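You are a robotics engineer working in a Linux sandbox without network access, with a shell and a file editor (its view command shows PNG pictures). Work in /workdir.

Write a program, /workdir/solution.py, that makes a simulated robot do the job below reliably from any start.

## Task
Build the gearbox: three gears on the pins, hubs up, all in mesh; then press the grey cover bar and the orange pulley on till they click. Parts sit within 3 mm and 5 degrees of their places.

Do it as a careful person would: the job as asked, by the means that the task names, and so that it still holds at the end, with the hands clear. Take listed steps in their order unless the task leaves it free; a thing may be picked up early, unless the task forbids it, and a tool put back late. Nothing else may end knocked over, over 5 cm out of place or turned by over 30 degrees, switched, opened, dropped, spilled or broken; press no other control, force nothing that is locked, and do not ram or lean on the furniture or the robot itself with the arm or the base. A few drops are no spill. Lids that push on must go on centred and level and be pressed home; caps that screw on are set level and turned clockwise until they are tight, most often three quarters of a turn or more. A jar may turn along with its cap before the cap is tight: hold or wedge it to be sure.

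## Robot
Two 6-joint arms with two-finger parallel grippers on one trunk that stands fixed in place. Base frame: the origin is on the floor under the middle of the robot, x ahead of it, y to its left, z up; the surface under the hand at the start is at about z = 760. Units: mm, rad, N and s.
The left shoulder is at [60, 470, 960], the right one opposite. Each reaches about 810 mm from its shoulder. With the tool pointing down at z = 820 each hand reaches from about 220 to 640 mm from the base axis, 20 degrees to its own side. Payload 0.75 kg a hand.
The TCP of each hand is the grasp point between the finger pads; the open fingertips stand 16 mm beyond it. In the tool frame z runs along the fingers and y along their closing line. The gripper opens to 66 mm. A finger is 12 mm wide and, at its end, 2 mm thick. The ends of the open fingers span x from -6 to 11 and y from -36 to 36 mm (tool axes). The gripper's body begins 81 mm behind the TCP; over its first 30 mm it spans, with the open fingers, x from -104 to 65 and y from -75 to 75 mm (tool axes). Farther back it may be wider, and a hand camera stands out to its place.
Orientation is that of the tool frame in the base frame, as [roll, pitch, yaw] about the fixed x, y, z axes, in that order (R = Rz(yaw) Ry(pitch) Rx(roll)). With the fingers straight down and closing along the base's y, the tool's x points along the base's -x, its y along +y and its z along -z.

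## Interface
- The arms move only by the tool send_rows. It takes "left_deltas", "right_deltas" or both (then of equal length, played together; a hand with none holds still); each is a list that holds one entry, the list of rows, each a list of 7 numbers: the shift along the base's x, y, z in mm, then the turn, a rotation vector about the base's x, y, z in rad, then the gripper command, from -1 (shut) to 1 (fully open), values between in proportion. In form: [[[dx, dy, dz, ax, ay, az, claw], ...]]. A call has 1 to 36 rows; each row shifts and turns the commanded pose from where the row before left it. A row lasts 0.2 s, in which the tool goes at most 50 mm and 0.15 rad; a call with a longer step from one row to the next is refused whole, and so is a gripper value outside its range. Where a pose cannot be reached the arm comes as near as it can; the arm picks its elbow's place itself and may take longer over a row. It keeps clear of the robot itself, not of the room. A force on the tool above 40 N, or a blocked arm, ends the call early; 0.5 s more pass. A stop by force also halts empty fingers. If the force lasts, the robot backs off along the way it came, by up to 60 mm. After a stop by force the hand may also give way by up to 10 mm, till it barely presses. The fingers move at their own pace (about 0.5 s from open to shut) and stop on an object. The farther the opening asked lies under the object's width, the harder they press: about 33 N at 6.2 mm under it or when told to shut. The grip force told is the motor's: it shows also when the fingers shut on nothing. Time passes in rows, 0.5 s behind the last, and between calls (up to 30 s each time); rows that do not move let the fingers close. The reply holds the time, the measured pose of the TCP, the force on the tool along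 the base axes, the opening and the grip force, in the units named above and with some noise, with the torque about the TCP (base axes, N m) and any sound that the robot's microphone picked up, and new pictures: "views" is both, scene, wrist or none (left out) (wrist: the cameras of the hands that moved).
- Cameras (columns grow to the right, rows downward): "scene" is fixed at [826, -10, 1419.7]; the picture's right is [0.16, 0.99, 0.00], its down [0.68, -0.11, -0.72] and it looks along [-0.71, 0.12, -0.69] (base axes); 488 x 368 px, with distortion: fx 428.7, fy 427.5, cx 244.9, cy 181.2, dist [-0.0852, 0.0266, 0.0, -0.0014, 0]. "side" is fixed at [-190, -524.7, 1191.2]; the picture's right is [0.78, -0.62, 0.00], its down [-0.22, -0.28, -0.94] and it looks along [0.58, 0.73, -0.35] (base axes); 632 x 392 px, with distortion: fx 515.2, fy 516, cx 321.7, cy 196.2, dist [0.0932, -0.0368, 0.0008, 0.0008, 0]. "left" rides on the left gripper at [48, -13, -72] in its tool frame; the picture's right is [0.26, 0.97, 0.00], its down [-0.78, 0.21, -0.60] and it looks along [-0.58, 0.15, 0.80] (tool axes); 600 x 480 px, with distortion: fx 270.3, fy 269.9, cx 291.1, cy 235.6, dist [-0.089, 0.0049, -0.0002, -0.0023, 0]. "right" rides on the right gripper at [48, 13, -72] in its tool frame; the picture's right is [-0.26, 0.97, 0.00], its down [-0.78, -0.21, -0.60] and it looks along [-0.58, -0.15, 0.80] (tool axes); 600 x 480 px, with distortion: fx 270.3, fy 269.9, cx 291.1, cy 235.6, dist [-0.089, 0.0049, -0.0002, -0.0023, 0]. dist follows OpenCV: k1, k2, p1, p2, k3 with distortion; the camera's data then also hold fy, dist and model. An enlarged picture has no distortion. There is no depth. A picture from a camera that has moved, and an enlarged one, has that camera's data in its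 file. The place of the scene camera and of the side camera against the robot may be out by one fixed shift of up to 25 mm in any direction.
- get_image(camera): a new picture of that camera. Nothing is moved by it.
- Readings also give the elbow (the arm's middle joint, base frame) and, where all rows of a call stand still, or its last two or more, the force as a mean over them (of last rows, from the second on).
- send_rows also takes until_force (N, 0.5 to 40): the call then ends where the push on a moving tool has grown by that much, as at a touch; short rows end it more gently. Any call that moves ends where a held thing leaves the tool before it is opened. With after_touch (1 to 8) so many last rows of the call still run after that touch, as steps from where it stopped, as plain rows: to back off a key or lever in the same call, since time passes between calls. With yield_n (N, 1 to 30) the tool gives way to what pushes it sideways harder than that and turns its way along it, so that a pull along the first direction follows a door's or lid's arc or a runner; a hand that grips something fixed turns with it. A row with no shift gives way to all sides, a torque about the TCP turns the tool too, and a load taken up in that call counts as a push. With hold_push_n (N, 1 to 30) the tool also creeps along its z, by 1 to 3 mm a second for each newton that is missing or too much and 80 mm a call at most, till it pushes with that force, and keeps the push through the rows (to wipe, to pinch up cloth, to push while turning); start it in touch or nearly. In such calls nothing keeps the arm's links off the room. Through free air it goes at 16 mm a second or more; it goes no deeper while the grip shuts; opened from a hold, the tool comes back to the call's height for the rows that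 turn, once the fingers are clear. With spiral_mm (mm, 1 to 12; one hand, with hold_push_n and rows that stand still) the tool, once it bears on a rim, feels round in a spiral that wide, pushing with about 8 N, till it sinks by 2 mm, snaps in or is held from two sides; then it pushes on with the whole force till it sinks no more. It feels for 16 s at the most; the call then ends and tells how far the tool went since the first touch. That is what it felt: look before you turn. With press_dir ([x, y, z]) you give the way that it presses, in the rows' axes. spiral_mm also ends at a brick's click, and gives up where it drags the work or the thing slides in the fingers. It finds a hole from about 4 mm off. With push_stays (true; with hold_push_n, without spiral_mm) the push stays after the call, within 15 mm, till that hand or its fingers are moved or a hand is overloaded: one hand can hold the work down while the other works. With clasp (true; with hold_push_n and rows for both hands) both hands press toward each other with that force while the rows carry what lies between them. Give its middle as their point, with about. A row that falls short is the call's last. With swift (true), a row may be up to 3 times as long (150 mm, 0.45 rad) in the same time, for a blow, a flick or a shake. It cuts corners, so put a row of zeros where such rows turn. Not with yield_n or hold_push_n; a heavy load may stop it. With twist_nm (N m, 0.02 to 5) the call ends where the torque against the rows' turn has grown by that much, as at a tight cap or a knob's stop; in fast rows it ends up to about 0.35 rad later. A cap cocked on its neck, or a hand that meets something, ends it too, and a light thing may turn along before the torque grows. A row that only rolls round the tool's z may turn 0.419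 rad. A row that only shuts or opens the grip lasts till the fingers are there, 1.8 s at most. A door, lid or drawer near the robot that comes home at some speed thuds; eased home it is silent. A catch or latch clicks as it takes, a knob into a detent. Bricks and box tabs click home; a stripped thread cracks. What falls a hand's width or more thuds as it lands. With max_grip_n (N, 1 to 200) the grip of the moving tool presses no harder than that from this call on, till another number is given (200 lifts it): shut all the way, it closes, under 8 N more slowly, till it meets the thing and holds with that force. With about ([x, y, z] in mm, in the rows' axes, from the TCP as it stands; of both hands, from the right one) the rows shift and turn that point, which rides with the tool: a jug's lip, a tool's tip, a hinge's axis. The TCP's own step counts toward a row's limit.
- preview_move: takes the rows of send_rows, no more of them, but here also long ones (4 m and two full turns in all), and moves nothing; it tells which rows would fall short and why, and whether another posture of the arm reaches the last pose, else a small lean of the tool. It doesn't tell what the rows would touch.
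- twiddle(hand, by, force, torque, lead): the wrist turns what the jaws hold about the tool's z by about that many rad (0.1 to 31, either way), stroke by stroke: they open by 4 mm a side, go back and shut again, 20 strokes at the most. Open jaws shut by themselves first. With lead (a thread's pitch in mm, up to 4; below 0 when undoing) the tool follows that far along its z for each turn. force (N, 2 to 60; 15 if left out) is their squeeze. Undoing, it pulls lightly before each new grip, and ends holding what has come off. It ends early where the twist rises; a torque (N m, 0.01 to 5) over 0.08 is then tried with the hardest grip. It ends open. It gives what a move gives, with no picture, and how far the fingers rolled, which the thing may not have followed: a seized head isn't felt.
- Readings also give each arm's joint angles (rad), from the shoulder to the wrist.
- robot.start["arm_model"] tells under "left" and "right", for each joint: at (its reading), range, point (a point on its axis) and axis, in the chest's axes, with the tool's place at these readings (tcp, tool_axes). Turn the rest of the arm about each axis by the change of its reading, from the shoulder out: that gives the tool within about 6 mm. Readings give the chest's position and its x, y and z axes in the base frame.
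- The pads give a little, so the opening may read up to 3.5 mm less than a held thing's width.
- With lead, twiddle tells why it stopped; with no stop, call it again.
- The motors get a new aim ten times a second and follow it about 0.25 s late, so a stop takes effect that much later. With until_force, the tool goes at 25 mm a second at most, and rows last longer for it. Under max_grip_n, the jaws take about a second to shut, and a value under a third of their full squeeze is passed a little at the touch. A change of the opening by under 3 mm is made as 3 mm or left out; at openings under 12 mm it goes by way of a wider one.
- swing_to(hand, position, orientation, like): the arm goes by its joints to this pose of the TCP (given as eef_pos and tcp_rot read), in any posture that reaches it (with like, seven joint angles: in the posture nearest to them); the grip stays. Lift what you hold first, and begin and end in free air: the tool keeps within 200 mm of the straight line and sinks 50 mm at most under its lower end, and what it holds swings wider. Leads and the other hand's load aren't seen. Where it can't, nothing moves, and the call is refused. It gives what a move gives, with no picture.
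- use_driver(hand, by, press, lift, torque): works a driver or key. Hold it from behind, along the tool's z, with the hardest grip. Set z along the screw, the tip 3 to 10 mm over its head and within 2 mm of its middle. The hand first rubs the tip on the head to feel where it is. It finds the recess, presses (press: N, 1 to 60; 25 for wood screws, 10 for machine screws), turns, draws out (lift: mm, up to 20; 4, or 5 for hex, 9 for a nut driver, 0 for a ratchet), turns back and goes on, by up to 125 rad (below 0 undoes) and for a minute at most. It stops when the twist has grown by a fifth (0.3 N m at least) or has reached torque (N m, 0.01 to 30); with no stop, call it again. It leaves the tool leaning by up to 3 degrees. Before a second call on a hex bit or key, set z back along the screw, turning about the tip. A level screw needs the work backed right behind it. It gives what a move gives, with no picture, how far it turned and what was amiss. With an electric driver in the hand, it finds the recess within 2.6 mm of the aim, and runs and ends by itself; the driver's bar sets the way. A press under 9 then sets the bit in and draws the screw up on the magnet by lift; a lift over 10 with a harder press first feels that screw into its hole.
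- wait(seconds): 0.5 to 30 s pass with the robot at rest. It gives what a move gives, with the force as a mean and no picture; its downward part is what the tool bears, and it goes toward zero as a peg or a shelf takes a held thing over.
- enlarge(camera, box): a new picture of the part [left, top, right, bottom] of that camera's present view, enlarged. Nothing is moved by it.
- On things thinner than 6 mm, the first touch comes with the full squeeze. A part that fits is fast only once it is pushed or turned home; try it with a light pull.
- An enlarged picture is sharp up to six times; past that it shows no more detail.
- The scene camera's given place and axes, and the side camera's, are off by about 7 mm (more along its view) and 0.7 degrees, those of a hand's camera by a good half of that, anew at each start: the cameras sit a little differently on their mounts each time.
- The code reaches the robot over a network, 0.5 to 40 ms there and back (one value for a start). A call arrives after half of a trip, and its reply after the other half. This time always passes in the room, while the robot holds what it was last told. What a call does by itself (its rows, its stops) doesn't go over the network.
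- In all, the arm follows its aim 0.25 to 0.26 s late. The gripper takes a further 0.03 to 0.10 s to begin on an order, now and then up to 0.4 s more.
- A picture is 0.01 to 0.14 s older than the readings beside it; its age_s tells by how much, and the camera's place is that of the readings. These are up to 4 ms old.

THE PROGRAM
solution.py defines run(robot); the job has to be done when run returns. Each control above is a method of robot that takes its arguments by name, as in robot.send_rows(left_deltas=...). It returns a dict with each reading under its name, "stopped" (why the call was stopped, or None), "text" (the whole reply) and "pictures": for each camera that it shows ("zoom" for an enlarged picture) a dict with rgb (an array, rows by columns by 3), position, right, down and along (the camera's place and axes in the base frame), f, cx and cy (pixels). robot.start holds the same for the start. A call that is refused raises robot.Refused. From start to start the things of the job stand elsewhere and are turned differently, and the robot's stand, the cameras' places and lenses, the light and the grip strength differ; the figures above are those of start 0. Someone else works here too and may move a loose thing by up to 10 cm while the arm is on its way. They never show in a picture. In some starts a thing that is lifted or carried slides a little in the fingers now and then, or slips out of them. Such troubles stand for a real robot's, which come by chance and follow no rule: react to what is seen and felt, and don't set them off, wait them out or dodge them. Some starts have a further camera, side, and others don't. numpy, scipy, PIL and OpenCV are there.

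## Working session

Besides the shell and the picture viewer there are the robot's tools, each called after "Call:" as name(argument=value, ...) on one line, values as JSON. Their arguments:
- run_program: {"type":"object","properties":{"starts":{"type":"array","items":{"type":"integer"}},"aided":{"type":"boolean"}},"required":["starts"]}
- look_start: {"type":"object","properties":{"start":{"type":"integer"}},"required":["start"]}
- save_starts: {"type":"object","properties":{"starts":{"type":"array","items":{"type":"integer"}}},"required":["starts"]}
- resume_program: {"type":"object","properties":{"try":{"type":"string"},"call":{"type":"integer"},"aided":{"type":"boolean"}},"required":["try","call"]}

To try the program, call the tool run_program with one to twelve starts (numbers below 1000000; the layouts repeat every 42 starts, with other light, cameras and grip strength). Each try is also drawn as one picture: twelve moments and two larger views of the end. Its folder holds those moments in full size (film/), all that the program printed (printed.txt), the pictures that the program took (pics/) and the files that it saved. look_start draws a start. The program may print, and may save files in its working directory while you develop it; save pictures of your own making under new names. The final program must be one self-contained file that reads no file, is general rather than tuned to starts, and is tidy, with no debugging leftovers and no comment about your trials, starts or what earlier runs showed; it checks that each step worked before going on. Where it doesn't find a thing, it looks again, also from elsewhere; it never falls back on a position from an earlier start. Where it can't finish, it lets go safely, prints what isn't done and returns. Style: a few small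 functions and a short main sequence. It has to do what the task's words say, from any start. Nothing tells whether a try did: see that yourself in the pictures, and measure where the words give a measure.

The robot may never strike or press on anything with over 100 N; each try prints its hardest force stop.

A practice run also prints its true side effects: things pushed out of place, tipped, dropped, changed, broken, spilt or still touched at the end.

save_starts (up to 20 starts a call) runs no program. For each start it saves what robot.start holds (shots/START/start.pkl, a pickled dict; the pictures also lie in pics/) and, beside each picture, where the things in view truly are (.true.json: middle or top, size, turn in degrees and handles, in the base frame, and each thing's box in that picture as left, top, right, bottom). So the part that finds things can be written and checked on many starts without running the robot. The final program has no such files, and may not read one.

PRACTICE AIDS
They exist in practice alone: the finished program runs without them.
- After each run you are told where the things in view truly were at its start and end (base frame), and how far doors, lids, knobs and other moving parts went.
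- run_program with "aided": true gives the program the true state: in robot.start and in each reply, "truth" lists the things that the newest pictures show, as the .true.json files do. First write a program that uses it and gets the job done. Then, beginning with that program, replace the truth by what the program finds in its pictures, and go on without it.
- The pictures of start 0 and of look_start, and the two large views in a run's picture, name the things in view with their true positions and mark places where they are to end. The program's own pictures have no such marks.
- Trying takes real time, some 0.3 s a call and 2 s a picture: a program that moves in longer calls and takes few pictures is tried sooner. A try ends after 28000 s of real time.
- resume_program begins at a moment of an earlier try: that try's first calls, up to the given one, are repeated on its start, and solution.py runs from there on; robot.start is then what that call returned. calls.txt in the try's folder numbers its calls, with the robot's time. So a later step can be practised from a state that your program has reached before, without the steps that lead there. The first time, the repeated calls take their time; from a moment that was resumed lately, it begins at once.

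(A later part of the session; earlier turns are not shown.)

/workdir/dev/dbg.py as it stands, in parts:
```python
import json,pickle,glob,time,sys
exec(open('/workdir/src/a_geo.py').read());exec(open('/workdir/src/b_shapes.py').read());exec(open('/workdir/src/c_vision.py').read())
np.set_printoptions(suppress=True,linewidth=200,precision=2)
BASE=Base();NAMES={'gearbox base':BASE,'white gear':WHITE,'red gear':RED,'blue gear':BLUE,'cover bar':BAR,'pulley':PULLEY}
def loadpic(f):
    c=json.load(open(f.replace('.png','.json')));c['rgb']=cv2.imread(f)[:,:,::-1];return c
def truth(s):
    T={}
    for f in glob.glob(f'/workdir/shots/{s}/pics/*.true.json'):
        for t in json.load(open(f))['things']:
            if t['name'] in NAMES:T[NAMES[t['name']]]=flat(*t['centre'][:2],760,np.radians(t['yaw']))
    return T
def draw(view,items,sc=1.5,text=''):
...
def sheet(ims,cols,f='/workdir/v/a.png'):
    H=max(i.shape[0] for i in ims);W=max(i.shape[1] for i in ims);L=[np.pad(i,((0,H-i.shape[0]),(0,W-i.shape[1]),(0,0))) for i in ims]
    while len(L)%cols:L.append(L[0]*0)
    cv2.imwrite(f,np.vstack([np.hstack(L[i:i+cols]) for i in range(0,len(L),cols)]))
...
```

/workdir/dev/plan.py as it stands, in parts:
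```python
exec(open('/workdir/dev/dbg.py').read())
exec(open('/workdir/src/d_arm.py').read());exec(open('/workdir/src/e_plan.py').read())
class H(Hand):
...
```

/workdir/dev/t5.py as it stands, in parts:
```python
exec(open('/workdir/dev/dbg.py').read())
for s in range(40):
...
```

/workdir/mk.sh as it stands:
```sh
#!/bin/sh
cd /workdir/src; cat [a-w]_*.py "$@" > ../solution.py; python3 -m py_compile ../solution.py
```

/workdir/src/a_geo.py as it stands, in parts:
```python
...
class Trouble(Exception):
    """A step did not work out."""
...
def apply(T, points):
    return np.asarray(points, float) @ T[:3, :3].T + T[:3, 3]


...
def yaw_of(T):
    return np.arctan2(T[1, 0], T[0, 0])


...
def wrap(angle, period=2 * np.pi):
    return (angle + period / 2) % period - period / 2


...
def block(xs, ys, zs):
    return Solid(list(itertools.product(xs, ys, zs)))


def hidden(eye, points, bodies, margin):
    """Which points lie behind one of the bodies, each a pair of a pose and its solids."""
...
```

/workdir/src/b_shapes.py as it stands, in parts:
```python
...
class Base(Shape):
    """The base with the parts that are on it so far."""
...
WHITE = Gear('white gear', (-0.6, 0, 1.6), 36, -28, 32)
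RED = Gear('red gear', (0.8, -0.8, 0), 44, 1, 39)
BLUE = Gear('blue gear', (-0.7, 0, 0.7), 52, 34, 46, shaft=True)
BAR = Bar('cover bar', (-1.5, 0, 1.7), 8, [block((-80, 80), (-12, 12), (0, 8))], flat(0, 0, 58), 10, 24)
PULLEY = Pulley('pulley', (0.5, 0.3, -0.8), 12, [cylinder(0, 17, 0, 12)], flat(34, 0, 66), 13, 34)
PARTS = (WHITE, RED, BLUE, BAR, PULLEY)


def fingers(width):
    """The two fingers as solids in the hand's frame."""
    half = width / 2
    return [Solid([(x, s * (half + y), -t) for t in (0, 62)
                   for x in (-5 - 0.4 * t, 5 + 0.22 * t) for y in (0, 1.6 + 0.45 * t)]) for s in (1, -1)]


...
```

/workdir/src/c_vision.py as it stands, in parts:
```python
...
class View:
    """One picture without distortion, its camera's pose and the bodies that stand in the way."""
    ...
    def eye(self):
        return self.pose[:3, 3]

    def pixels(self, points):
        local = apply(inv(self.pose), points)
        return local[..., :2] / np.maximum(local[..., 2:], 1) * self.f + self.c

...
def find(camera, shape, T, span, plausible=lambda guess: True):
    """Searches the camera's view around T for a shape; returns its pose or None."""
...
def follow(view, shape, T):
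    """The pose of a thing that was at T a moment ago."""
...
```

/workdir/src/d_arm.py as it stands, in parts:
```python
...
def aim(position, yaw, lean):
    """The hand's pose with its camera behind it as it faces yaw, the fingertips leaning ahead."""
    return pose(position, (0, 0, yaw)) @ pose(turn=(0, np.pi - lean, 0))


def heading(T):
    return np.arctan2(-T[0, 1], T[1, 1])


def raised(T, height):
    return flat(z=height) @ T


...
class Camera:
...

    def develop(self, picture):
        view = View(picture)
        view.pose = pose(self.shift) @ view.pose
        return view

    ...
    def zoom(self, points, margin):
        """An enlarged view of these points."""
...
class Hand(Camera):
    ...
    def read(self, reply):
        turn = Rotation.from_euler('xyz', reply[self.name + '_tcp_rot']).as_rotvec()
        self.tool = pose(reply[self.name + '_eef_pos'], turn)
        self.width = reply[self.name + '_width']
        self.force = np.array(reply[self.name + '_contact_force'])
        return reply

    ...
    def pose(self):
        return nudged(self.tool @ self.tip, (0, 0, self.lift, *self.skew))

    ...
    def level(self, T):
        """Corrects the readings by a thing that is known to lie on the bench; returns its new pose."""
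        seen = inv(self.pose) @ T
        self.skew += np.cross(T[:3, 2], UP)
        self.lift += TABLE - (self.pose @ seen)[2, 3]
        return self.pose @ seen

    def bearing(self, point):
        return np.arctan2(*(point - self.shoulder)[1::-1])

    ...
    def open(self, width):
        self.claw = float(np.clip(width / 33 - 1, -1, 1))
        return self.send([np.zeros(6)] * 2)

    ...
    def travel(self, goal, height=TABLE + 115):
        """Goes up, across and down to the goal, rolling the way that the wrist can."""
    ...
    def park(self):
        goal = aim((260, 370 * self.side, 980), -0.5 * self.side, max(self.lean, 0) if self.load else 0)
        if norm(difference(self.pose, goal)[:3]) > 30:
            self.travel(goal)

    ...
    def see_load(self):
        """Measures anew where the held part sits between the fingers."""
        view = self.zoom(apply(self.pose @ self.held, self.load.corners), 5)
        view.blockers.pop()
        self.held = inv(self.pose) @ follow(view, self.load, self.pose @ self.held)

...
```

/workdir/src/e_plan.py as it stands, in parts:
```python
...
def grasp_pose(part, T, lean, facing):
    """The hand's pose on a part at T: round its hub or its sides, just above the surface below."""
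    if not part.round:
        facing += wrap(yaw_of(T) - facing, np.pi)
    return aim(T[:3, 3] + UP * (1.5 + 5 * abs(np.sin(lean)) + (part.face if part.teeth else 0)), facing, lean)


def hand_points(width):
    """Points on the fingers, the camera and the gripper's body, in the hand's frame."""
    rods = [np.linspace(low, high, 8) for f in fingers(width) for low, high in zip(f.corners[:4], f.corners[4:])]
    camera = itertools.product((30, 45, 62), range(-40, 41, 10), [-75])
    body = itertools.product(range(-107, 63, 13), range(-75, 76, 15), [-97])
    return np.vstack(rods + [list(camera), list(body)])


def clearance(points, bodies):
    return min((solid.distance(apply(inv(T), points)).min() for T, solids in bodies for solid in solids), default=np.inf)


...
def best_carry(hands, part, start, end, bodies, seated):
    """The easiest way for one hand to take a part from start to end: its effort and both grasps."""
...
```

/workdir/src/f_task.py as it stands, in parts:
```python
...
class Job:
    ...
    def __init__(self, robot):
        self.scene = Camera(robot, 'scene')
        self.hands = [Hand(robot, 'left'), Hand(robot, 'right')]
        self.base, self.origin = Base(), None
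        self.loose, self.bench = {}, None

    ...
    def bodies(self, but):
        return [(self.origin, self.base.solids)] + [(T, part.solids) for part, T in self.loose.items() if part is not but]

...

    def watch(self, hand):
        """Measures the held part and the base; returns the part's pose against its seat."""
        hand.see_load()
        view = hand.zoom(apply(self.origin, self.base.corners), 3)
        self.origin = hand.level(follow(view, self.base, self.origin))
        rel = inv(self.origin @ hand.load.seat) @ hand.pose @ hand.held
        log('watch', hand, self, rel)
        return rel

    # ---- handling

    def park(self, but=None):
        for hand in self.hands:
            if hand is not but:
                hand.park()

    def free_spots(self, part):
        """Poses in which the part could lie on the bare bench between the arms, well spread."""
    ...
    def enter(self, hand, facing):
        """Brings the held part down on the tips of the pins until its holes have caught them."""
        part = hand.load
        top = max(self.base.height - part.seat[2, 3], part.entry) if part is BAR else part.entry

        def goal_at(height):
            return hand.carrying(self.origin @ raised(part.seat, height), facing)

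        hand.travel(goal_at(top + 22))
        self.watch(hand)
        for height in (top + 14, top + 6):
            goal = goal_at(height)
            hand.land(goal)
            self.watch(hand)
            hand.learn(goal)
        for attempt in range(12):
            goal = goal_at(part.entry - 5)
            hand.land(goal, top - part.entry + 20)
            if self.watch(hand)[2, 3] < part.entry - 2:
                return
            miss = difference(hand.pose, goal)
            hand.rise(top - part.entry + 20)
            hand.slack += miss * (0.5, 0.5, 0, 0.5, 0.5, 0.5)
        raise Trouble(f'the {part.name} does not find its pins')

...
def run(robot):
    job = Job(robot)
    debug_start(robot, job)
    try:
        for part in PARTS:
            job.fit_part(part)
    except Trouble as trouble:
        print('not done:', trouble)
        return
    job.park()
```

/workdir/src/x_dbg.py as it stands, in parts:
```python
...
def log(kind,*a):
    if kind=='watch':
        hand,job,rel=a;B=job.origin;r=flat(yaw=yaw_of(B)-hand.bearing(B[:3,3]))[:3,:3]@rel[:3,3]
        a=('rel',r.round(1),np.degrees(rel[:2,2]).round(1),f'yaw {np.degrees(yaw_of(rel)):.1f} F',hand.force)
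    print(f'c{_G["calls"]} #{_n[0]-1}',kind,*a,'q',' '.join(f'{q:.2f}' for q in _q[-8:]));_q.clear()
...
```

View /workdir/runs/018_start0/film.png

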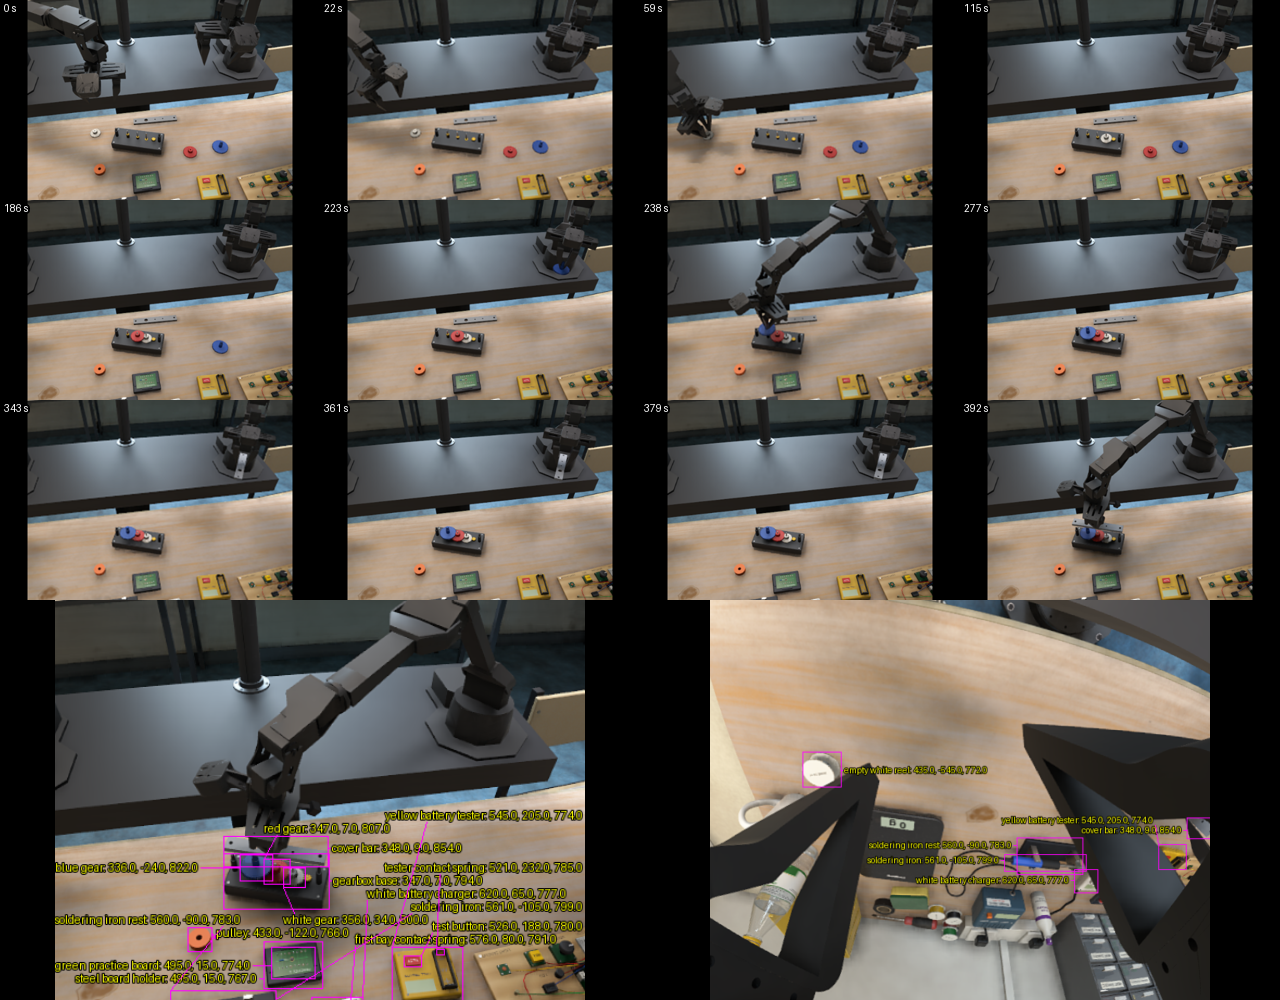

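```bash
cd /workdir && python3 - <<'E'
import re
p='src/f_task.py';s=open(p).read()
old=s[s.index("    def watch(self, hand):"):s.index("    # ---- handling")]
new='''    def post_lookout(self, hand):
        """Brings the other hand to where it sees the base under the part that this hand holds."""
        other = next(other for other in self.hands if other is not hand)
        other.open(66)
        other.travel(lookout_pose(other, self.origin, hand.bodies()))
        found = find(other, self.base, self.origin, 40)
        if found is None:
            raise Trouble('the base is not where it was')
        self.lookout = other, other.level(found)

    def watch(self, hand):
        """Measures the held part and the base; returns the part's pose against its seat."""
        hand.see_load()
        T = hand.pose @ hand.held
        if self.lookout:
            other, origin = self.lookout
            across = origin @ inv(self.origin)
            view = other.zoom(np.vstack([apply(origin, self.base.corners), apply(across @ T, hand.load.corners)]), 8)
            view.blockers += [(across @ B, solids) for B, solids in hand.bodies()]
            seen = follow(view, hand.load, across @ T)
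            view.blockers.append((seen, hand.load.solids))
            self.lookout = other, follow(view, self.base, origin)
            origin = T @ inv(seen) @ self.lookout[1]
        else:
            origin = follow(hand.zoom(apply(self.origin, self.base.corners), 3), self.base, self.origin)
        self.origin = hand.level(origin)
        rel = inv(self.origin @ hand.load.seat) @ hand.pose @ hand.held
        log('watch', hand, self, rel)
        return rel

'''
s=s.replace(old,new)
s=s.replace("self.loose, self.bench = {}, None","self.loose, self.bench, self.lookout = {}, None, None")
s=s.replace("""    def park(self, but=None):
        for hand in self.hands:
""","""    def park(self, but=None):
        self.lookout = None
        for hand in self.hands:
""")
s=s.replace("""        hand.travel(goal_at(top + 22))
        self.watch(hand)
""","""        hand.travel(goal_at(top + 22))
        if part is BAR:
            self.post_lookout(hand)
        self.watch(hand)
""")
open(p,'w').write(s)

p='src/d_arm.py';s=open(p).read()
s=s.replace("""    def develop(self, picture):
        view = View(picture)
        self.tool""","""    def bodies(self):
        return [(self.pose, fingers(self.width) + [GRIPPER])]

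    def develop(self, picture):
        view = View(picture)
        self.tool""")
open(p,'w').write(s)

p='src/b_shapes.py';s=open(p).read()
s=s.replace("PARTS = (WHITE, RED, BLUE, BAR, PULLEY)\n","PARTS = (WHITE, RED, BLUE, BAR, PULLEY)\nGRIPPER = block((-107, 62), (-75, 75), (-200, -97))\n")
open(p,'w').write(s)

p='src/e_plan.py';s=open(p).read()
s=s.rstrip('\n')+'''


def lookout_pose(hand, origin, bodies):
    """Where the hand has a near view of both ends of the base from the side, well clear of the bodies."""
    target, points = apply(origin, (0, 0, 55)), hand_points(66)
    marks = apply(origin, list(itertools.product((-72, -30, 30, 72), (-20, 20), (50, 75))))
    ways = []
    for turn, lean, back in itertools.product(np.arange(-5, 6) / 5, (0.4, 0.55, 0.7, 0.85), range(150, 331, 30)):
        goal = aim(target, hand.bearing(target) + turn, lean) @ pose((22, 0, -back))
        effort = hand.effort(goal)
        if effort < np.inf and clearance(apply(goal, points), bodies) > 45:
            unseen = hidden(apply(goal, (45, 0, -88)), marks, bodies, 0).mean()
            ways.append((effort + back / 40 + 3 * np.cos(heading(goal) - yaw_of(origin)) ** 2 + 8 * unseen, goal))
    if not ways:
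        raise Trouble('the other hand cannot get a view of the base')
    return min(ways, key=lambda way: way[0])[1]


'''
open(p,'w').write(s)
E
cat > dev/plan2.py <<'E'
exec(open('/workdir/dev/dbg.py').read())
exec(open('/workdir/src/d_arm.py').read());exec(open('/workdir/src/e_plan.py').read())
class H(Hand):
    def __init__(s,n):s.name=n;s.shoulder=np.array([60,470 if n=='L' else -470,960.])
hands=[H('L'),H('R')]
for s in range(40):
    T=truth(s);t=time.time();p=BAR;i=3
    bodies=[(T[BASE],Base(PARTS[:i]).solids)]+[(T[o],o.solids) for o in PARTS[i+1:]]
    e,a,b=best_carry(hands,p,T[p],T[BASE]@p.seat,bodies,True)
    if e==np.inf:continue
    G=grasp_pose(p,T[BASE]@raised(p.seat,20),b.lean,b.facing);o=hands[1-hands.index(a.hand)]
    B=[(G,fingers(24)+[GRIPPER])]
    L=lookout_pose(o,T[BASE],B);eye=apply(L,(45,0,-88));d=eye-apply(T[BASE],(0,0,55))
    marks = apply(T[BASE], list(itertools.product((-72, -30, 30, 72), (-20, 20), (50, 75))))
    print(s,a.hand.name,a.lean,'look',L[:3,3].round(),'wrist',apply(L,(0,0,-216)).round(),f'dist {norm(d):.0f} elev {np.degrees(np.arcsin(d[2]/norm(d))):.0f} side {np.degrees(abs(wrap(heading(L)-yaw_of(T[BASE]),np.pi))):.0f} clear {clearance(apply(L,hand_points(66)),B):.0f} hid {hidden(eye,marks,B,0).mean():.2f} {time.time()-t:.1f}s')
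E
python3 dev/plan2.py
```

```text
0 L 0.1 look [177.   2. 937.] wrist [  15.   -2. 1080.] dist 305 elev 29 side 71 clear 65 hid 0.00 0.1s
2 R -0.2 look [267. -16. 897.] wrist [ 105.  -21. 1040.] dist 247 elev 26 side 85 clear 46 hid 0.00 0.1s
3 L 0.1 look [195.  19. 937.] wrist [  32.   17. 1080.] dist 305 elev 29 side 71 clear 66 hid 0.00 0.1s
4 R 0.1 look [248. -24. 897.] wrist [  86.  -23. 1040.] dist 247 elev 26 side 88 clear 48 hid 0.00 0.1s
5 R 0.1 look [208. -46. 897.] wrist [  47.  -32. 1040.] dist 247 elev 26 side 87 clear 47 hid 0.00 0.1s
7 R 0.0 look [266. -42. 897.] wrist [ 104.  -43. 1040.] dist 247 elev 26 side 90 clear 49 hid 0.00 0.1s
8 L 0.0 look [407. -54. 897.] wrist [ 413. -216. 1040.] dist 247 elev 26 side 88 clear 48 hid 0.00 0.1s
9 L 0.5 look [365. -52. 897.] wrist [ 219. -122. 1040.] dist 247 elev 26 side 81 clear 47 hid 0.00 0.1s
10 R 0.5 look [355. -74. 897.] wrist [ 194.  -54. 1040.] dist 247 elev 26 side 81 clear 46 hid 0.00 0.1s
11 L 0.2 look [233. -37. 897.] wrist [  74.  -69. 1040.] dist 247 elev 26 side 87 clear 47 hid 0.00 0.1s
12 R 0.5 look [354.  16. 897.] wrist [ 197.   58. 1040.] dist 247 elev 26 side 84 clear 49 hid 0.00 0.1s
13 L 0.0 look [208.  -2. 917.] wrist [  46.   -2. 1060.] dist 276 elev 27 side 82 clear 65 hid 0.00 0.1s
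14 R 0.3 look [341.  40. 897.] wrist [ 184.   80. 1040.] dist 247 elev 26 side 89 clear 49 hid 0.00 0.1s
15 R 0.0 look [252. -48. 897.] wrist [  90.  -45. 1040.] dist 247 elev 26 side 89 clear 48 hid 0.00 0.1s
16 L 0.3 look [262.  -1. 897.] wrist [ 100.    7. 1040.] dist 247 elev 26 side 88 clear 50 hid 0.00 0.1s
17 R 0.0 look [320. -58. 897.] wrist [ 160.  -33. 1040.] dist 247 elev 26 side 88 clear 48 hid 0.00 0.1s
18 L 0.2 look [254.  11. 897.] wrist [  92.   14. 1040.] dist 247 elev 26 side 86 clear 46 hid 0.00 0.1s
19 L 0.5 look [321.  33. 897.] wrist [ 160.   49. 1040.] dist 247 elev 26 side 85 clear 50 hid 0.00 0.1s
20 L 0.5 look [ 371. -207.  897.] wrist [ 316. -359. 1040.] dist 247 elev 26 side 86 clear 50 hid 0.00 0.1s
21 R 0.5 look [337.  -5. 897.] wrist [ 175.    7. 1040.] dist 247 elev 26 side 82 clear 47 hid 0.00 0.1s
22 L 0.4 look [334.  16. 897.] wrist [ 173.    1. 1040.] dist 247 elev 26 side 89 clear 50 hid 0.00 0.1s
23 R 0.5 look [348. -22. 897.] wrist [ 186.   -9. 1040.] dist 247 elev 26 side 89 clear 49 hid 0.00 0.1s
25 R -0.2 look [253.  21. 897.] wrist [  91.   12. 1040.] dist 247 elev 26 side 87 clear 47 hid 0.00 0.1s
27 L 0.0 look [291. 113. 917.] wrist [ 145.   41. 1060.] dist 276 elev 27 side 69 clear 49 hid 0.00 0.1s
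29 R 0.5 look [358.  24. 897.] wrist [ 200.   64. 1040.] dist 247 elev 26 side 79 clear 46 hid 0.00 0.1s
30 L 0.3 look [328.  69. 917.] wrist [ 167.   48. 1060.] dist 276 elev 27 side 78 clear 59 hid 0.00 0.1s
32 L 0.1 look [192.   2. 917.] wrist [  30.   -4. 1060.] dist 276 elev 27 side 84 clear 67 hid 0.00 0.1s
33 L 0.4 look [322.  37. 917.] wrist [ 162.   58. 1060.] dist 276 elev 27 side 79 clear 63 hid 0.00 0.1s
34 R 0.0 look [258. -49. 897.] wrist [  96.  -47. 1040.] dist 247 elev 26 side 90 clear 49 hid 0.00 0.1s
35 R 0.0 look [201. -48. 917.] wrist [  39.  -37. 1060.] dist 276 elev 27 side 80 clear 62 hid 0.00 0.1s
36 R 0.1 look [189. -92. 917.] wrist [  28.  -71. 1060.] dist 276 elev 27 side 74 clear 50 hid 0.00 0.1s
37 R -0.1 look [309. -75. 917.] wrist [ 149.  -49. 1060.] dist 276 elev 27 side 82 clear 65 hid 0.00 0.1s
38 R 0.0 look [185. -26. 917.] wrist [  23.  -14. 1060.] dist 276 elev 27 side 82 clear 65 hid 0.00 0.1s
39 L 0.4 look [ 259. -130.  897.] wrist [ 118. -210. 1040.] dist 247 elev 26 side 85 clear 49 hid 0.00 0.1s
```

```bash
cd /workdir && python3 - <<'E'
exec(open('dev/dbg.py').read())
v=View(loadpic('start0/pics/000_scene.png'));s=View(loadpic('start0/pics/000_side.png'))
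im=draw(v,[],2.0);im2=draw(s,[],1.5)
for V,I,sc in((v,im,2.),(s,im2,1.5)):
  for x in (100,150):
    for z,c in((890,(0,255,0)),):
        P=V.pixels(np.array([[x,y,z] for y in range(-500,501,50)],float))*sc
        for p in P:cv2.circle(I,tuple(int(a) for a in p),2,c if x==100 else (0,0,255),-1)
  for p in V.pixels(np.array([[0,0,z] for z in range(890,1300,30)],float))*sc:cv2.circle(I,tuple(int(a) for a in p),2,(255,0,255),-1)
sheet([im,im2],2)
E
```

```text
(no output)
```

View /workdir/v/a.png

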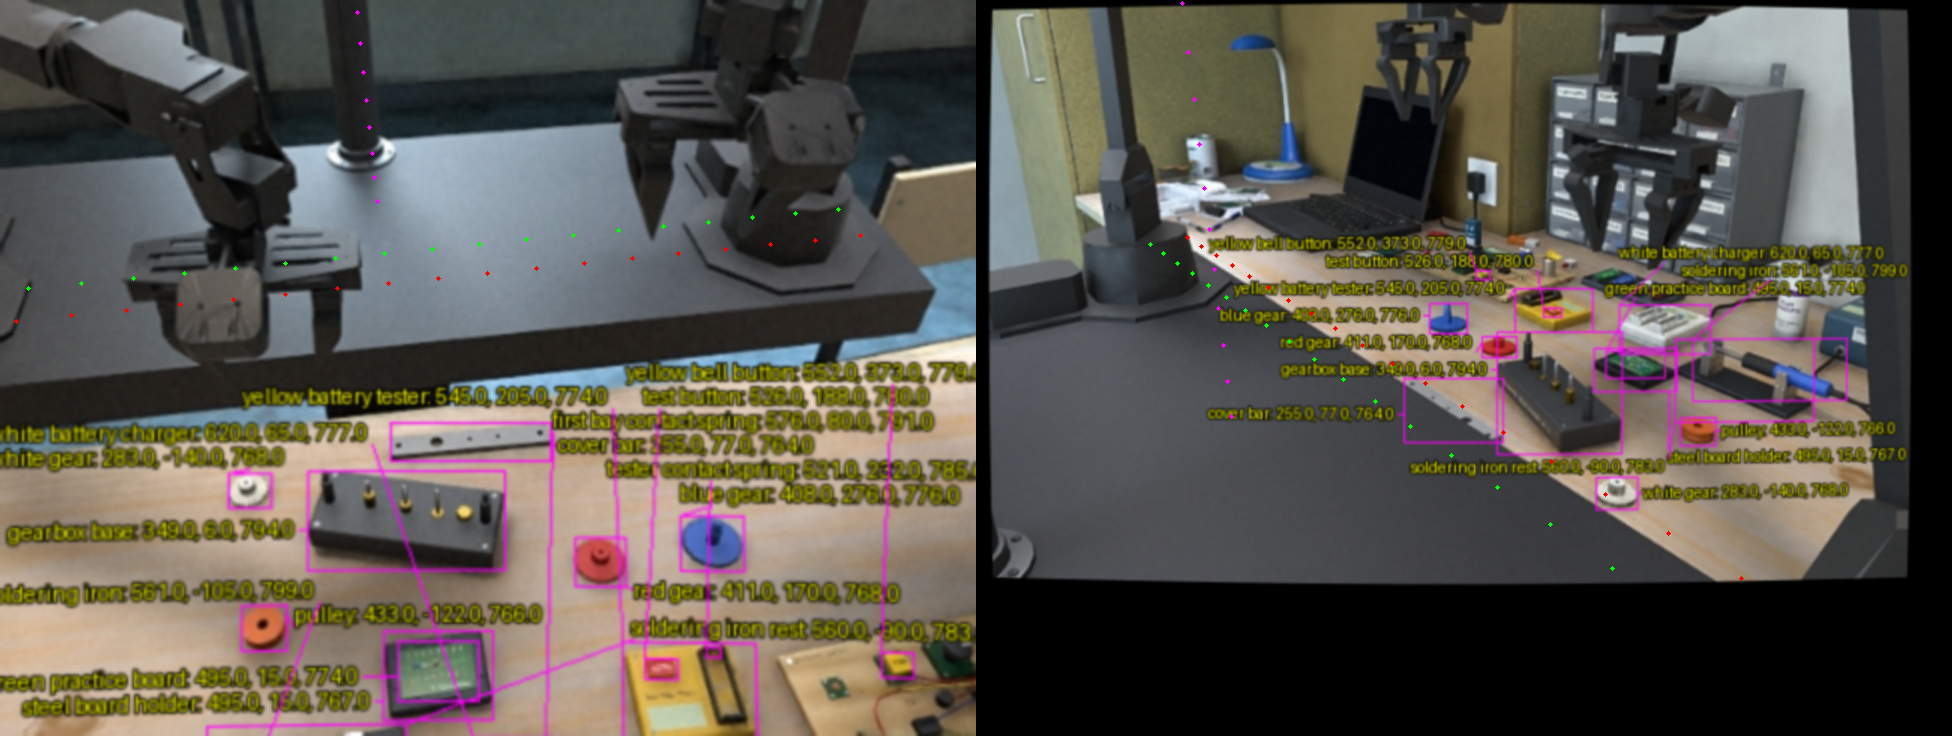

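```bash
cd /workdir && python3 - <<'E'
exec(open('dev/dbg.py').read())
v=View(loadpic('start0/pics/000_scene.png'));s=View(loadpic('start0/pics/000_side.png'))
def ray(V,p):return V.pose[:3,:3]@np.r_[(np.array(p)-V.c)/V.f,1]
n1=np.cross(ray(v,(0,196)),ray(v,(467,146)));n2=np.cross(ray(s,(259/1.5,287/1.5)),ray(s,(739/1.5,580/1.5)))
for y in(-200,0,200):print(np.linalg.solve(np.array([n1,n2,[0,1,0]]),[n1@v.eye,n2@s.eye,y]))
for z in (850,870,890):
  r=ray(v,(181,77));print(v.eye+r*(z-v.eye[2])/r[2])
E
```

```text
[ 190.46 -200.    838.59]
[188.38   0.   835.63]
[186.31 200.   832.67]
[-176.07  -11.2   850.  ]
[-140.89  -11.16  870.  ]
[-105.71  -11.11  890.  ]
```

```bash
cd /workdir && python3 - <<'E'
p='src/b_shapes.py';s=open(p).read()
s=s.replace("(-200, -97))\n","(-200, -97))\nSTAND = (np.eye(4), [block((-250, 190), (-700, 700), (780, 837))])\n")
open(p,'w').write(s)
p='src/f_task.py';s=open(p).read()
s=s.replace("""        return [(self.origin, self.base.solids)] + [(T, part.solids) for part, T in self.loose.items() if part is not but]""","""        others = [(T, part.solids) for part, T in self.loose.items() if part is not but]
        return [STAND, (self.origin, self.base.solids)] + others""")
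s=s.replace("for part in PARTS:\n            job.fit_part","for part in PARTS[len(job.base.parts):]:\n            job.fit_part")
open(p,'w').write(s)
p='src/x_dbg.py';s=open(p).read()
s+='''
RESUME=None
_run=run;_Job=Job
def run(robot):
    global Job
    if 'arm_model' not in robot.start or RESUME is not None:
        st=dict(robot.start);st['pictures']={c:robot.get_image(camera=c)['pictures'][c] for c in('scene','left','right')}
        st['arm_model']={h:{'point':[0,[60,y,0]]} for h,y in(('left',470),('right',-470))};st['chest position']=[0,0,960]
        class R:
            start=st;Refused=robot.Refused
            def __getattr__(s,k):return getattr(robot,k)
        def Job(r):
            j=_Job(r);j.base=Base(PARTS[:RESUME]);return j
        return _run(R())
    return _run(robot)
'''
open(p,'w').write(s)
E
sed -i 's/bodies=\[(T\[BASE\]/bodies=[STAND,(T[BASE]/' dev/plan.py dev/plan2.py; python3 dev/plan.py | cut -c1-135
printf 'RESUME=3;STOP=True\n' > src/x_r.py; ./mk.sh x_dbg.py x_r.py
```

```text
 0 [349.   6.]  1.7 R 0.3  1.0  0.0 |  0.4 L 0.1  0.0  0.0 |  0.8 L 0.2  0.0  0.0 |  2.1 L 0.1 -0.5 -0.9 |  0.0 R 0.0  0.0  0.0 0.3
 1 [448.  96.]  0.0 L 0.0  0.0  0.0 |  0.4 L 0.1  0.0  0.0 |  0.8 L 0.2  0.0  0.0 | -------------------- |  3.9 R 0.5  0.5  0.0 0.3
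 2 [394. -11.]  1.2 R 0.3  0.0  0.0 |  1.2 L 0.3  0.0  0.0 |  1.8 L 0.4  0.5  0.0 |  3.8 R 0.0  0.3 -2.4 |  0.4 R 0.1  0.0  0.0 0.3
 3 [367.  21.]  1.6 R 0.4  0.0  0.0 |  1.0 R 0.2  0.0  0.0 |  0.8 L 0.2  0.0  0.0 |  1.3 L 0.1 -0.7 -0.9 |  3.6 L 0.3 -1.0  0.0 0.3
 4 [375. -24.]  1.1 R 0.2  0.5  0.0 |  1.2 L 0.3  0.0  0.0 |  0.0 R 0.0  0.0  0.0 |  2.7 R 0.1  0.6  0.6 |  2.1 L 0.4 -1.0  0.0 0.3
 5 [335. -58.]  0.0 R 0.0  0.0  0.0 |  1.2 L 0.3  0.0  0.0 |  2.5 L 0.5 -1.0  0.0 |  4.8 R 0.0  0.1  0.6 |  0.0 R 0.0  0.0  0.0 0.3
 6 [375.  47.]  2.1 R 0.4 -0.5  0.0 |  1.6 R 0.4  0.0  0.0 |  0.8 L 0.1  0.0  0.0 | -------------------- |  1.4 R 0.2  0.0  0.0 0.2
 7 [393. -41.]  0.8 R 0.2  0.0  0.0 |  1.6 L 0.4  0.0  0.0 |  2.6 L 0.5  1.0  0.0 |  3.6 R 0.0 -2.5  0.7 |  0.0 R 0.0  0.0  0.0 0.2
 8 [402.  73.]  3.5 R 0.5  1.0  0.0 |  2.4 R 0.5  0.5  0.0 |  0.0 L 0.0  0.0  0.0 |  2.2 L 0.0 -0.8  0.9 |  2.1 R 0.4  0.0  0.0 0.2
 9 [480.   3.]  2.8 R 0.5 -0.5  0.0 |  2.4 L 0.4  0.5  0.0 |  1.8 R 0.4  0.5  0.0 |  3.8 L 0.5 -0.7 -0.5 |  1.6 R 0.4  0.0  0.0 0.2
10 [481. -90.]  1.2 R 0.3  0.0  0.0 | -------------------- | -------------------- |  3.7 R 0.5  0.5  0.9 | -------------------- 0.2
11 [358. -13.]  0.8 R 0.2  0.0  0.0 |  0.8 L 0.2  0.0  0.0 |  1.6 L 0.3  0.5  0.0 |  2.0 R 0.1  0.6  0.7 |  1.7 L 0.3 -0.5  0.0 0.3
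12 [477. -17.]  2.6 R 0.5  1.0  0.0 |  2.7 L 0.5  1.0  0.0 |  3.6 L 0.5  0.5  0.0 |  2.9 R 0.5  0.5  0.6 |  1.2 R 0.3  0.0  0.0 0.2
13 [358.  -1.]  1.6 R 0.2  1.0  0.0 |  0.7 L 0.1  0.0  0.0 |  1.3 L 0.2  0.0  0.0 |  4.1 L 0.0 -0.4  2.4 |  0.0 R 0.0  0.0  0.0 0.3
14 [464.   8.]  1.4 R 0.3  0.0  0.0 |  1.8 L 0.4  0.5  0.0 |  1.2 L 0.3  0.0  0.0 |  7.3 R 0.3 -2.4  0.4 |  3.2 R 0.5  0.0  0.0 0.2
15 [379. -51.]  1.4 L 0.2  0.0  0.0 |  1.6 L 0.4  0.0  0.0 |  2.7 L 0.5  1.0  0.0 |  2.3 R 0.0  0.8  0.7 |  0.3 R 0.0  0.0  0.0 0.3
16 [389.  -7.]  1.4 R 0.3  0.0  0.0 |  1.5 L 0.3 -0.5  0.0 |  1.7 L 0.3  0.0  0.0 |  3.7 L 0.3 -0.6 -0.7 |  0.4 R 0.1  0.0  0.0 0.3
17 [446. -78.]  2.6 R 0.5 -0.5  0.0 |  3.9 L 0.5  0.5  0.0 | -------------------- |  1.8 R 0.0  0.8  0.7 | -------------------- 0.2
18 [381.   8.]  2.4 L 0.3 -0.5  0.0 |  3.4 R 0.2  0.0  0.0 |  1.2 L 0.3  0.0  0.0 |  2.3 L 0.2 -0.4 -0.6 |  0.4 R 0.1  0.0  0.0 0.3
19 [448.  21.]  2.9 R 0.5  0.5  0.0 |  1.2 L 0.3  0.0  0.0 |  1.8 L 0.4  0.5  0.0 |  2.8 L 0.5 -0.4 -0.9 |  1.6 R 0.3  0.5  0.0 0.2
20 [414. -87.]  0.0 R 0.0  0.0  0.0 |  3.0 R 0.4  0.0  0.0 |  2.3 L 0.5  0.5  0.0 |  6.8 L 0.5 -2.2  0.6 |  0.5 R 0.0  1.0  0.0 0.2
21 [464. -15.]  2.3 R 0.5  0.5  0.0 |  2.3 L 0.5  0.5  0.0 |  3.4 L 0.5  0.5  0.0 |  3.4 R 0.5  1.1  0.8 |  1.2 R 0.3  0.0  0.0 0.2
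22 [461.  28.]  3.1 R 0.5  0.0  0.0 |  1.3 L 0.3  0.0  0.0 |  2.0 L 0.4  0.0  0.0 |  2.4 L 0.4 -0.4 -0.7 |  6.9 L 0.5 -1.0  0.0 0.2
23 [475. -32.]  2.0 R 0.4  0.0  0.0 |  3.0 L 0.5  0.5  0.0 |  2.5 R 0.5  0.0  0.0 |  2.7 R 0.5  0.6  0.7 |  1.1 R 0.2  0.0  0.0 0.2
24 [476. -32.]  1.2 R 0.3  0.0  0.0 |  2.9 L 0.5  0.5  0.0 |  1.7 L 0.4  0.0  0.0 | -------------------- |  1.9 R 0.4  0.5  0.0 0.2
25 [380.  28.]  1.6 R 0.4  0.0  0.0 |  0.4 L 0.1  0.0  0.0 |  1.1 L 0.2  0.5  0.0 |  3.6 R-0.2 -0.3 -2.5 |  3.5 L 0.5 -1.0  0.0 0.3
26 [450. -30.]  1.8 R 0.3  0.0  0.0 |  2.3 L 0.5  0.5  0.0 |  3.5 L 0.5  0.5  0.0 | -------------------- |  0.8 R 0.2  0.0  0.0 0.2
27 [425. 179.]  1.6 L 0.4  0.0  0.0 | -------------------- |  2.3 L 0.4  0.0  0.0 |  1.3 L 0.0 -0.3  2.3 | -------------------- 0.1
28 [ 414. -152.]  4.6 R 0.5  0.0  0.5 | -------------------- |  3.5 R 0.5  0.0  0.5 | -------------------- |  1.6 R 0.4  0.0  0.0 0.1
29 [481.  -7.]  3.0 R 0.5 -1.0  0.0 |  2.3 L 0.5  0.5  0.0 |  3.5 L 0.5  0.5  0.0 |  4.0 R 0.5  0.2  0.7 |  1.8 R 0.3  0.5  0.0 0.2
30 [476.  89.]  3.9 L 0.5  0.0  0.0 | -------------------- |  0.4 L 0.1  0.0  0.0 |  1.9 L 0.3 -0.6 -0.9 |  1.2 L 0.3  0.0  0.0 0.2
31 [493.  18.]  2.3 R 0.5  0.5  0.0 |  2.3 L 0.4  0.5  0.0 |  1.5 L 0.3  0.0  0.0 | -------------------- |  4.1 R 0.5  0.0  0.0 0.1
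32 [342.   8.]  1.0 R 0.2  0.0  0.0 |  0.4 L 0.1  0.0  0.0 |  1.5 L 0.2 -1.5  0.0 |  2.5 L 0.1 -0.4 -0.6 |  4.8 R 0.5  1.0  0.0 0.3
33 [471.  18.]  3.6 R 0.5  0.5  0.0 |  2.3 R 0.5  0.5  0.0 |  2.3 L 0.5  0.5  0.0 |  4.5 L 0.4 -0.5 -1.1 |  2.3 L 0.5 -0.5  0.0 0.2
34 [385. -51.]  0.4 R 0.1  0.0  0.0 |  1.8 L 0.4  0.5  0.0 |  2.8 L 0.5  1.0  0.0 |  2.6 R 0.0  0.6  0.6 |  1.1 R 0.2  0.5  0.0 0.3
35 [350. -58.]  0.0 R 0.0  0.0  0.0 |  1.6 L 0.3  0.0  0.0 |  2.3 L 0.5  0.5  0.0 |  2.4 R 0.0  0.3  0.7 |  0.8 R 0.0  1.5  0.0 0.3
36 [ 338. -110.]  0.5 R 0.0  1.0  0.0 |  2.1 R 0.4  0.0  0.0 |  2.1 L 0.4  1.0  0.0 |  3.2 R 0.1  0.4 -2.3 |  3.7 R-0.2 -1.5  0.0 0.3
37 [457. -99.]  2.7 R 0.2  0.5  0.0 | -------------------- |  3.7 L 0.5  0.5  0.0 |  3.2 R-0.1  0.6 -2.3 |  1.3 R 0.2  1.0  0.0 0.2
38 [334. -37.]  1.8 R 0.3  0.5  0.0 |  0.9 L 0.2  0.0  0.0 |  2.0 L 0.3  0.5  0.0 | -------------------- |  0.0 R 0.0  0.0  0.0 0.3
39 [370. -67.]  0.0 R 0.0  0.0  0.0 |  1.8 L 0.4  0.0  0.0 |  3.1 L 0.5  0.5  0.0 |  2.2 L 0.4  0.6 -0.1 |  0.0 R 0.0  0.0  0.0 0.3
```

Call:
resume_program(try="018_start0", call=229, aided=true)

```text
start 0: the program ran to its end; ended at 310 s after 30 calls; force stops 0; side effects: gear cover is still touched; picture: runs/019_start0/film.png
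truly, at the start (base frame, mm): gearbox base middle [349.0, 6.0, 794.0], turned -108.0 degrees; white gear middle [283.0, -140.0, 768.0], turned 37.0 degrees; red gear middle [411.0, 170.0, 768.0], turned 39.0 degrees; blue gear middle [408.0, 276.0, 776.0], turned 179.0 degrees; cover bar middle [255.0, 77.0, 764.0], turned -92.0 degrees; pulley middle [433.0, -122.0, 766.0], turned 89.0 degrees; green practice board middle [495.0, 15.0, 774.0], turned -90.0 degrees; steel board holder middle [495.0, 15.0, 767.0], turned -90.0 degrees; soldering iron middle [561.0, -105.0, 799.0], turned -90.0 degrees; soldering iron rest middle [560.0, -90.0, 783.0], turned -90.0 degrees; tester contact spring middle [521.0, 232.0, 785.0], slid to -0.0 (shut 0.0, open 2.0); first bay contact spring middle [576.0, 80.0, 791.0], slid to -0.0 (shut 0.0, open 2.0); test button middle [526.0, 188.0, 780.0], slid to -0.0 (shut 0.0, open 2.0); yellow battery tester middle [545.0, 205.0, 774.0], turned -94.0 degrees; white battery charger middle [620.0, 65.0, 777.0], turned -88.0 degrees; yellow bell button middle [552.0, 373.0, 779.0], slid to -0.0 (shut 0.0, open 2.0)
truly, at the end (base frame, mm): gearbox base middle [347.0, 7.0, 794.0], turned -110.0 degrees; white gear middle [356.0, 34.0, 800.0], turned 17.0 degrees; red gear middle [347.0, 7.0, 807.0], turned 14.0 degrees; blue gear middle [336.0, -24.0, 822.0], turned 144.0 degrees; cover bar middle [253.0, 77.0, 764.0], turned -92.0 degrees; pulley middle [433.0, -122.0, 766.0], turned 89.0 degrees; green practice board middle [495.0, 15.0, 774.0], turned -90.0 degrees; steel board holder middle [495.0, 15.0, 767.0], turned -90.0 degrees; test button middle [526.0, 188.0, 780.0], slid to -0.0 (shut 0.0, open 2.0); tester contact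 spring middle [521.0, 232.0, 785.0], slid to -0.0 (shut 0.0, open 2.0); yellow battery tester middle [545.0, 205.0, 774.0], turned -94.0 degrees; first bay contact spring middle [576.0, 80.0, 791.0], slid to -0.0 (shut 0.0, open 2.0); empty white reel middle [435.0, -545.0, 772.0], turned -70.0 degrees; soldering iron rest middle [560.0, -90.0, 783.0], turned -90.0 degrees; white battery charger middle [620.0, 65.0, 777.0], turned -88.0 degrees; soldering iron middle [561.0, -105.0, 799.0], turned -90.0 degrees
truly, parts that move: tester contact spring slides from 0 (shut) to 2 (open) mm: -0 at the start, -0 to -0 on the way, -0 at the end; first bay contact spring slides from 0 (shut) to 2 (open) mm: -0 at the start, -0 to -0 on the way, -0 at the end; test button slides from 0 (shut) to 2 (open) mm: -0 at the start, -0 to -0 on the way, -0 at the end; yellow bell button slides from 0 (shut) to 2 (open) mm: -0 at the start, -0 to -0 on the way, -0 at the end; servo dial turns from 0 (shut) to 180 (open) degrees: 0 at the start, 0 to 0 on the way, 0 at the end; motor switch slides from 0 (shut) to 12 (open) mm: 0 at the start, 0 to 0 on the way, 0 at the end; board power switch slides from 0 (shut) to 12 (open) mm: 0 at the start, 0 to 0 on the way, 0 at the end; yellow propeller turns from 0 (shut) to 360 (open) degrees: -0 at the start, -0 to -0 on the way, -0 at the end
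c14 #4 plan cover bar left 0.1 -0.5 q 0.90 0.82 0.90 1.00 0.99
c19 #5 fingers 0.37 [ 3.3  0.  16.5] q 0.97
c22 #6 pick 20.0 [  3.8   0.7 -22.2] [1.  0.9 2.2] q 0.93
c24 #7 pick 6 [-0.3  1.3 -6.3] [0.1 2.2 2. ] q 0.91
c26 #8 pick 0 [-1.1  0.8 -0. ] [ 0.8 -1.6  2.6] q 0.92
trouble: the cover bar is not in the hand
not done: the cover bar is not in the hand
```

```bash
cd /workdir && ls runs/019_start0/pics | head -40; grep fingers runs/01[5-8]*/printed.txt; cat dev/t6.py | head -40; ls dev
```

```text
262_scene.json
262_scene.png
263_left.json
263_left.png
264_right.json
264_right.png
265_scene.json
265_scene.png
266_scene.json
266_scene.png
267_zoom.json
267_zoom.png
269_right.json
269_right.png
270_zoom.json
270_zoom.png
272_scene.json
272_scene.png
273_scene.json
273_scene.png
274_zoom.json
274_zoom.png
275_scene.json
275_scene.png
276_zoom.json
276_zoom.png
277_scene.json
277_scene.png
278_zoom.json
278_zoom.png
281_left.json
281_left.png
282_zoom.json
282_zoom.png
283_zoom.json
283_zoom.png
286_zoom.json
286_zoom.png
289_zoom.json
289_zoom.png
runs/017_start0/printed.txt:c52 #26 fingers 1.0 [ 7.8 -0.5 13.9] q 0.79
runs/017_start0/printed.txt:c148 #78 fingers 0.75 [ 7.9 -3.5  8.7] q 0.93
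runs/018_start0/printed.txt:c27 #8 fingers 1.0 [ 7.8 -0.5 13.9] q 0.89
runs/018_start0/printed.txt:c49 #16 fingers 0.98 [ 7.8 -0.5 13.9] q 0.89
runs/018_start0/printed.txt:c112 #46 fingers 0.6 [ 4.8  0.  15.9] q 0.96
runs/018_start0/printed.txt:c169 #73 fingers 0.99 [ 7.8 -3.4  8.8] q 0.86
runs/018_start0/printed.txt:c241 #107 fingers 0.59 [ 7.8 -3.4  8.8] q 0.97
exec(open('/workdir/dev/dbg.py').read())
ims=[]
for n in (3,16,20):
    v,sh,k=K(17,n);T=k['T0'];ims.append(draw(v,[(sh,T)],1))
    c=tooth_outline(sh.teeth);O=[np.c_[c.real,c.imag,z+0*c.real] for z in (5,)]
    O2=[np.c_[c.real,c.imag,z+0*c.real] for z in np.linspace(0,5,6)]+[s.corners for s in sh.solids[1:]]
    for o in (O,O2):
        t=time.time();g=variants(v,sh,T,np.arange(4)*np.pi/2/sh.teeth,np.arange(-.09,.1,.03),(-.06,0,.06))
        f=scan(v,sh,T,6,.35,g,o,3);r=[track(v,sh,G,1) for _,G in f];print(n,[(round(s,2),(G[:3,3]-T[:3,3]).round().tolist(),round(q[1],2)) for (s,G),q in zip(f,r)],time.time()-t)
        ims.append(draw(v,[(sh,max(r,key=lambda x:x[1])[0])],1))
sheet(ims,3)
an1.py
an2.py
an3.py
an4.py
an5.py
ba0.py
c1.py
cal_base.py
cal_fing.py
cal_gear.py
cal_rest.py
clut.py
col.py
dbg.py
exp_common.py
kin.py
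plan.py
plan2.py
reach.py
t1.py
t2.py
t3.py
t4.py
t5.py
t6.py
unwrap.py
vis0.py
```

```bash
cd /workdir && python3 - <<'E'
exec(open('dev/dbg.py').read())
ims=[]
for f in ['runs/019_start0/pics/283_zoom.png']+sorted(glob.glob('runs/018_start0/pics/*_zoom.png'))[:0]:
    ims.append(cv2.imread(f))
for s in (0,3,7):
  ims.append(cv2.imread(glob.glob(f'shots/{s}/pics/*left.png')[0]))
for s in (0,3):
  ims.append(cv2.imread(glob.glob(f'shots/{s}/pics/*right.png')[0]))
sheet(ims,3)
E
cat dev/cal_fing.py | head -50
```

```text
import sys;sys.path.insert(0,'dev')
from vis0 import *
import pickle
L=pickle.load(open('runs/006_start0/log.pkl','rb'))
V=[];Ts=[];W=[]
for h,o in(('left',[7,-3.5,8.6]),('right',[7.2,-.8,13.4])):
    P=[(L[i-2],e) for i,e in enumerate(L) if e['tag']=='fingerz '+h]
    for r,e in P[:4]:
        v=View(e['pic']);V.append(v);Ts.append(inv(v.T)@readT(r['o'],h)@pose(np.eye(3),o));W.append(r['o'][h+'_width'])
def model(g,eye,w):
    G=type('G',(),g);L=[];ok=[]
    for s in(1,-1):
        y=s*(w/2+G.dw);see=s*(eye[1]-y)<0
        t=25
        far=line([-G.a,y,0],[-G.a-G.fa*t,y+s*G.na*t,-t],[-.3,-s,0],DARK,1.55)
        if not see or w<40 and abs(eye[1]-y)<6:far[:,9:]*=1e-4
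        far=np.vstack([far,far])[:16] if len(far)<16 else far[:16]
        L+=[far,line([G.a,y+s*G.th,0],[G.a+G.no*t,y+s*(G.th+G.c*t),-t],[0,s,0],DARK,1.5)[:16]]
        e=line([-4.9,y,0],[4.9,y,0],[0,-s,0],DARK,1.2)
        if not see:e[:,9:]*=1e-4
        L.append(e)
    return np.vstack(L)
g=dict(a=5,fa=.25,na=.04,no=.15,c=.35,th=1.2,dw=0);free=list(g)
off=np.zeros((2,3))
for reach in(3,2,2,1,.6,.4,.3):
    M=[]
    for i,(v,T,w) in enumerate(zip(V,Ts,W)):
        T=T@pose(np.eye(3),off[i//4]);eye=inv(T)[:3,3];M.append((eye,)+match(v,T,model(g,eye,w),reach))
    def res(x):
        gg=dict(zip(free,x));r=[]
        for i,(v,T,w,(eye,uv,n,wt)) in enumerate(zip(V,Ts,W,M)):
            P=apply(T@pose(np.eye(3),x[len(free):].reshape(2,3)[i//4]),model(gg,eye,w)[:,:3]);r.append(((v.px(P)-uv)*n).sum(1)*wt*P[:,2]/v.f[0])
        return np.concatenate(r+[.05*(x-x0),[x[6]*10]])
    x0=np.r_[list(g.values()),off.ravel()];s=least_squares(res,x0,loss='cauchy',f_scale=reach/4);g=dict(zip(free,s.x));off=s.x[len(free):].reshape(2,3)
print({k:round(float(v),3) for k,v in g.items()},off.round(2),np.median(np.abs(s.fun)))
ims=[]
for i in(0,2,4,7):
    T=Ts[i]@pose(np.eye(3),off[i//4]);ims.append(draw(V[i],T,model(g,M[i][0],W[i]),None,M[i][3],1))
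cv2.imwrite('v/a.png',np.vstack([np.hstack(ims[:2]),np.hstack(ims[2:])]))
# all starts
R=[]
for s in range(40):
    st=pickle.load(open(f'shots/{s}/start.pkl','rb'));row=[]
    for h in('left','right'):
        v=View(st['pictures'][h]);T0=inv(v.T)@readT(st,h);w=st[h+'_width'];o=np.array([3,0,16.])
        for reach in(10,8,6,4,3,2,1,1):
            T=T0@pose(np.eye(3),o);Ed=model(g,inv(T)[:3,3],w);uv,n,wt=match(v,T,Ed,reach)
            def res(x):
                P=apply(T0@pose(np.eye(3),x),Ed[:,:3]);return ((v.px(P)-uv)*n).sum(1)*wt*P[:,2]/v.f[0]
            r=least_squares(res,o,loss='cauchy',f_scale=reach/4);o=r.x
```

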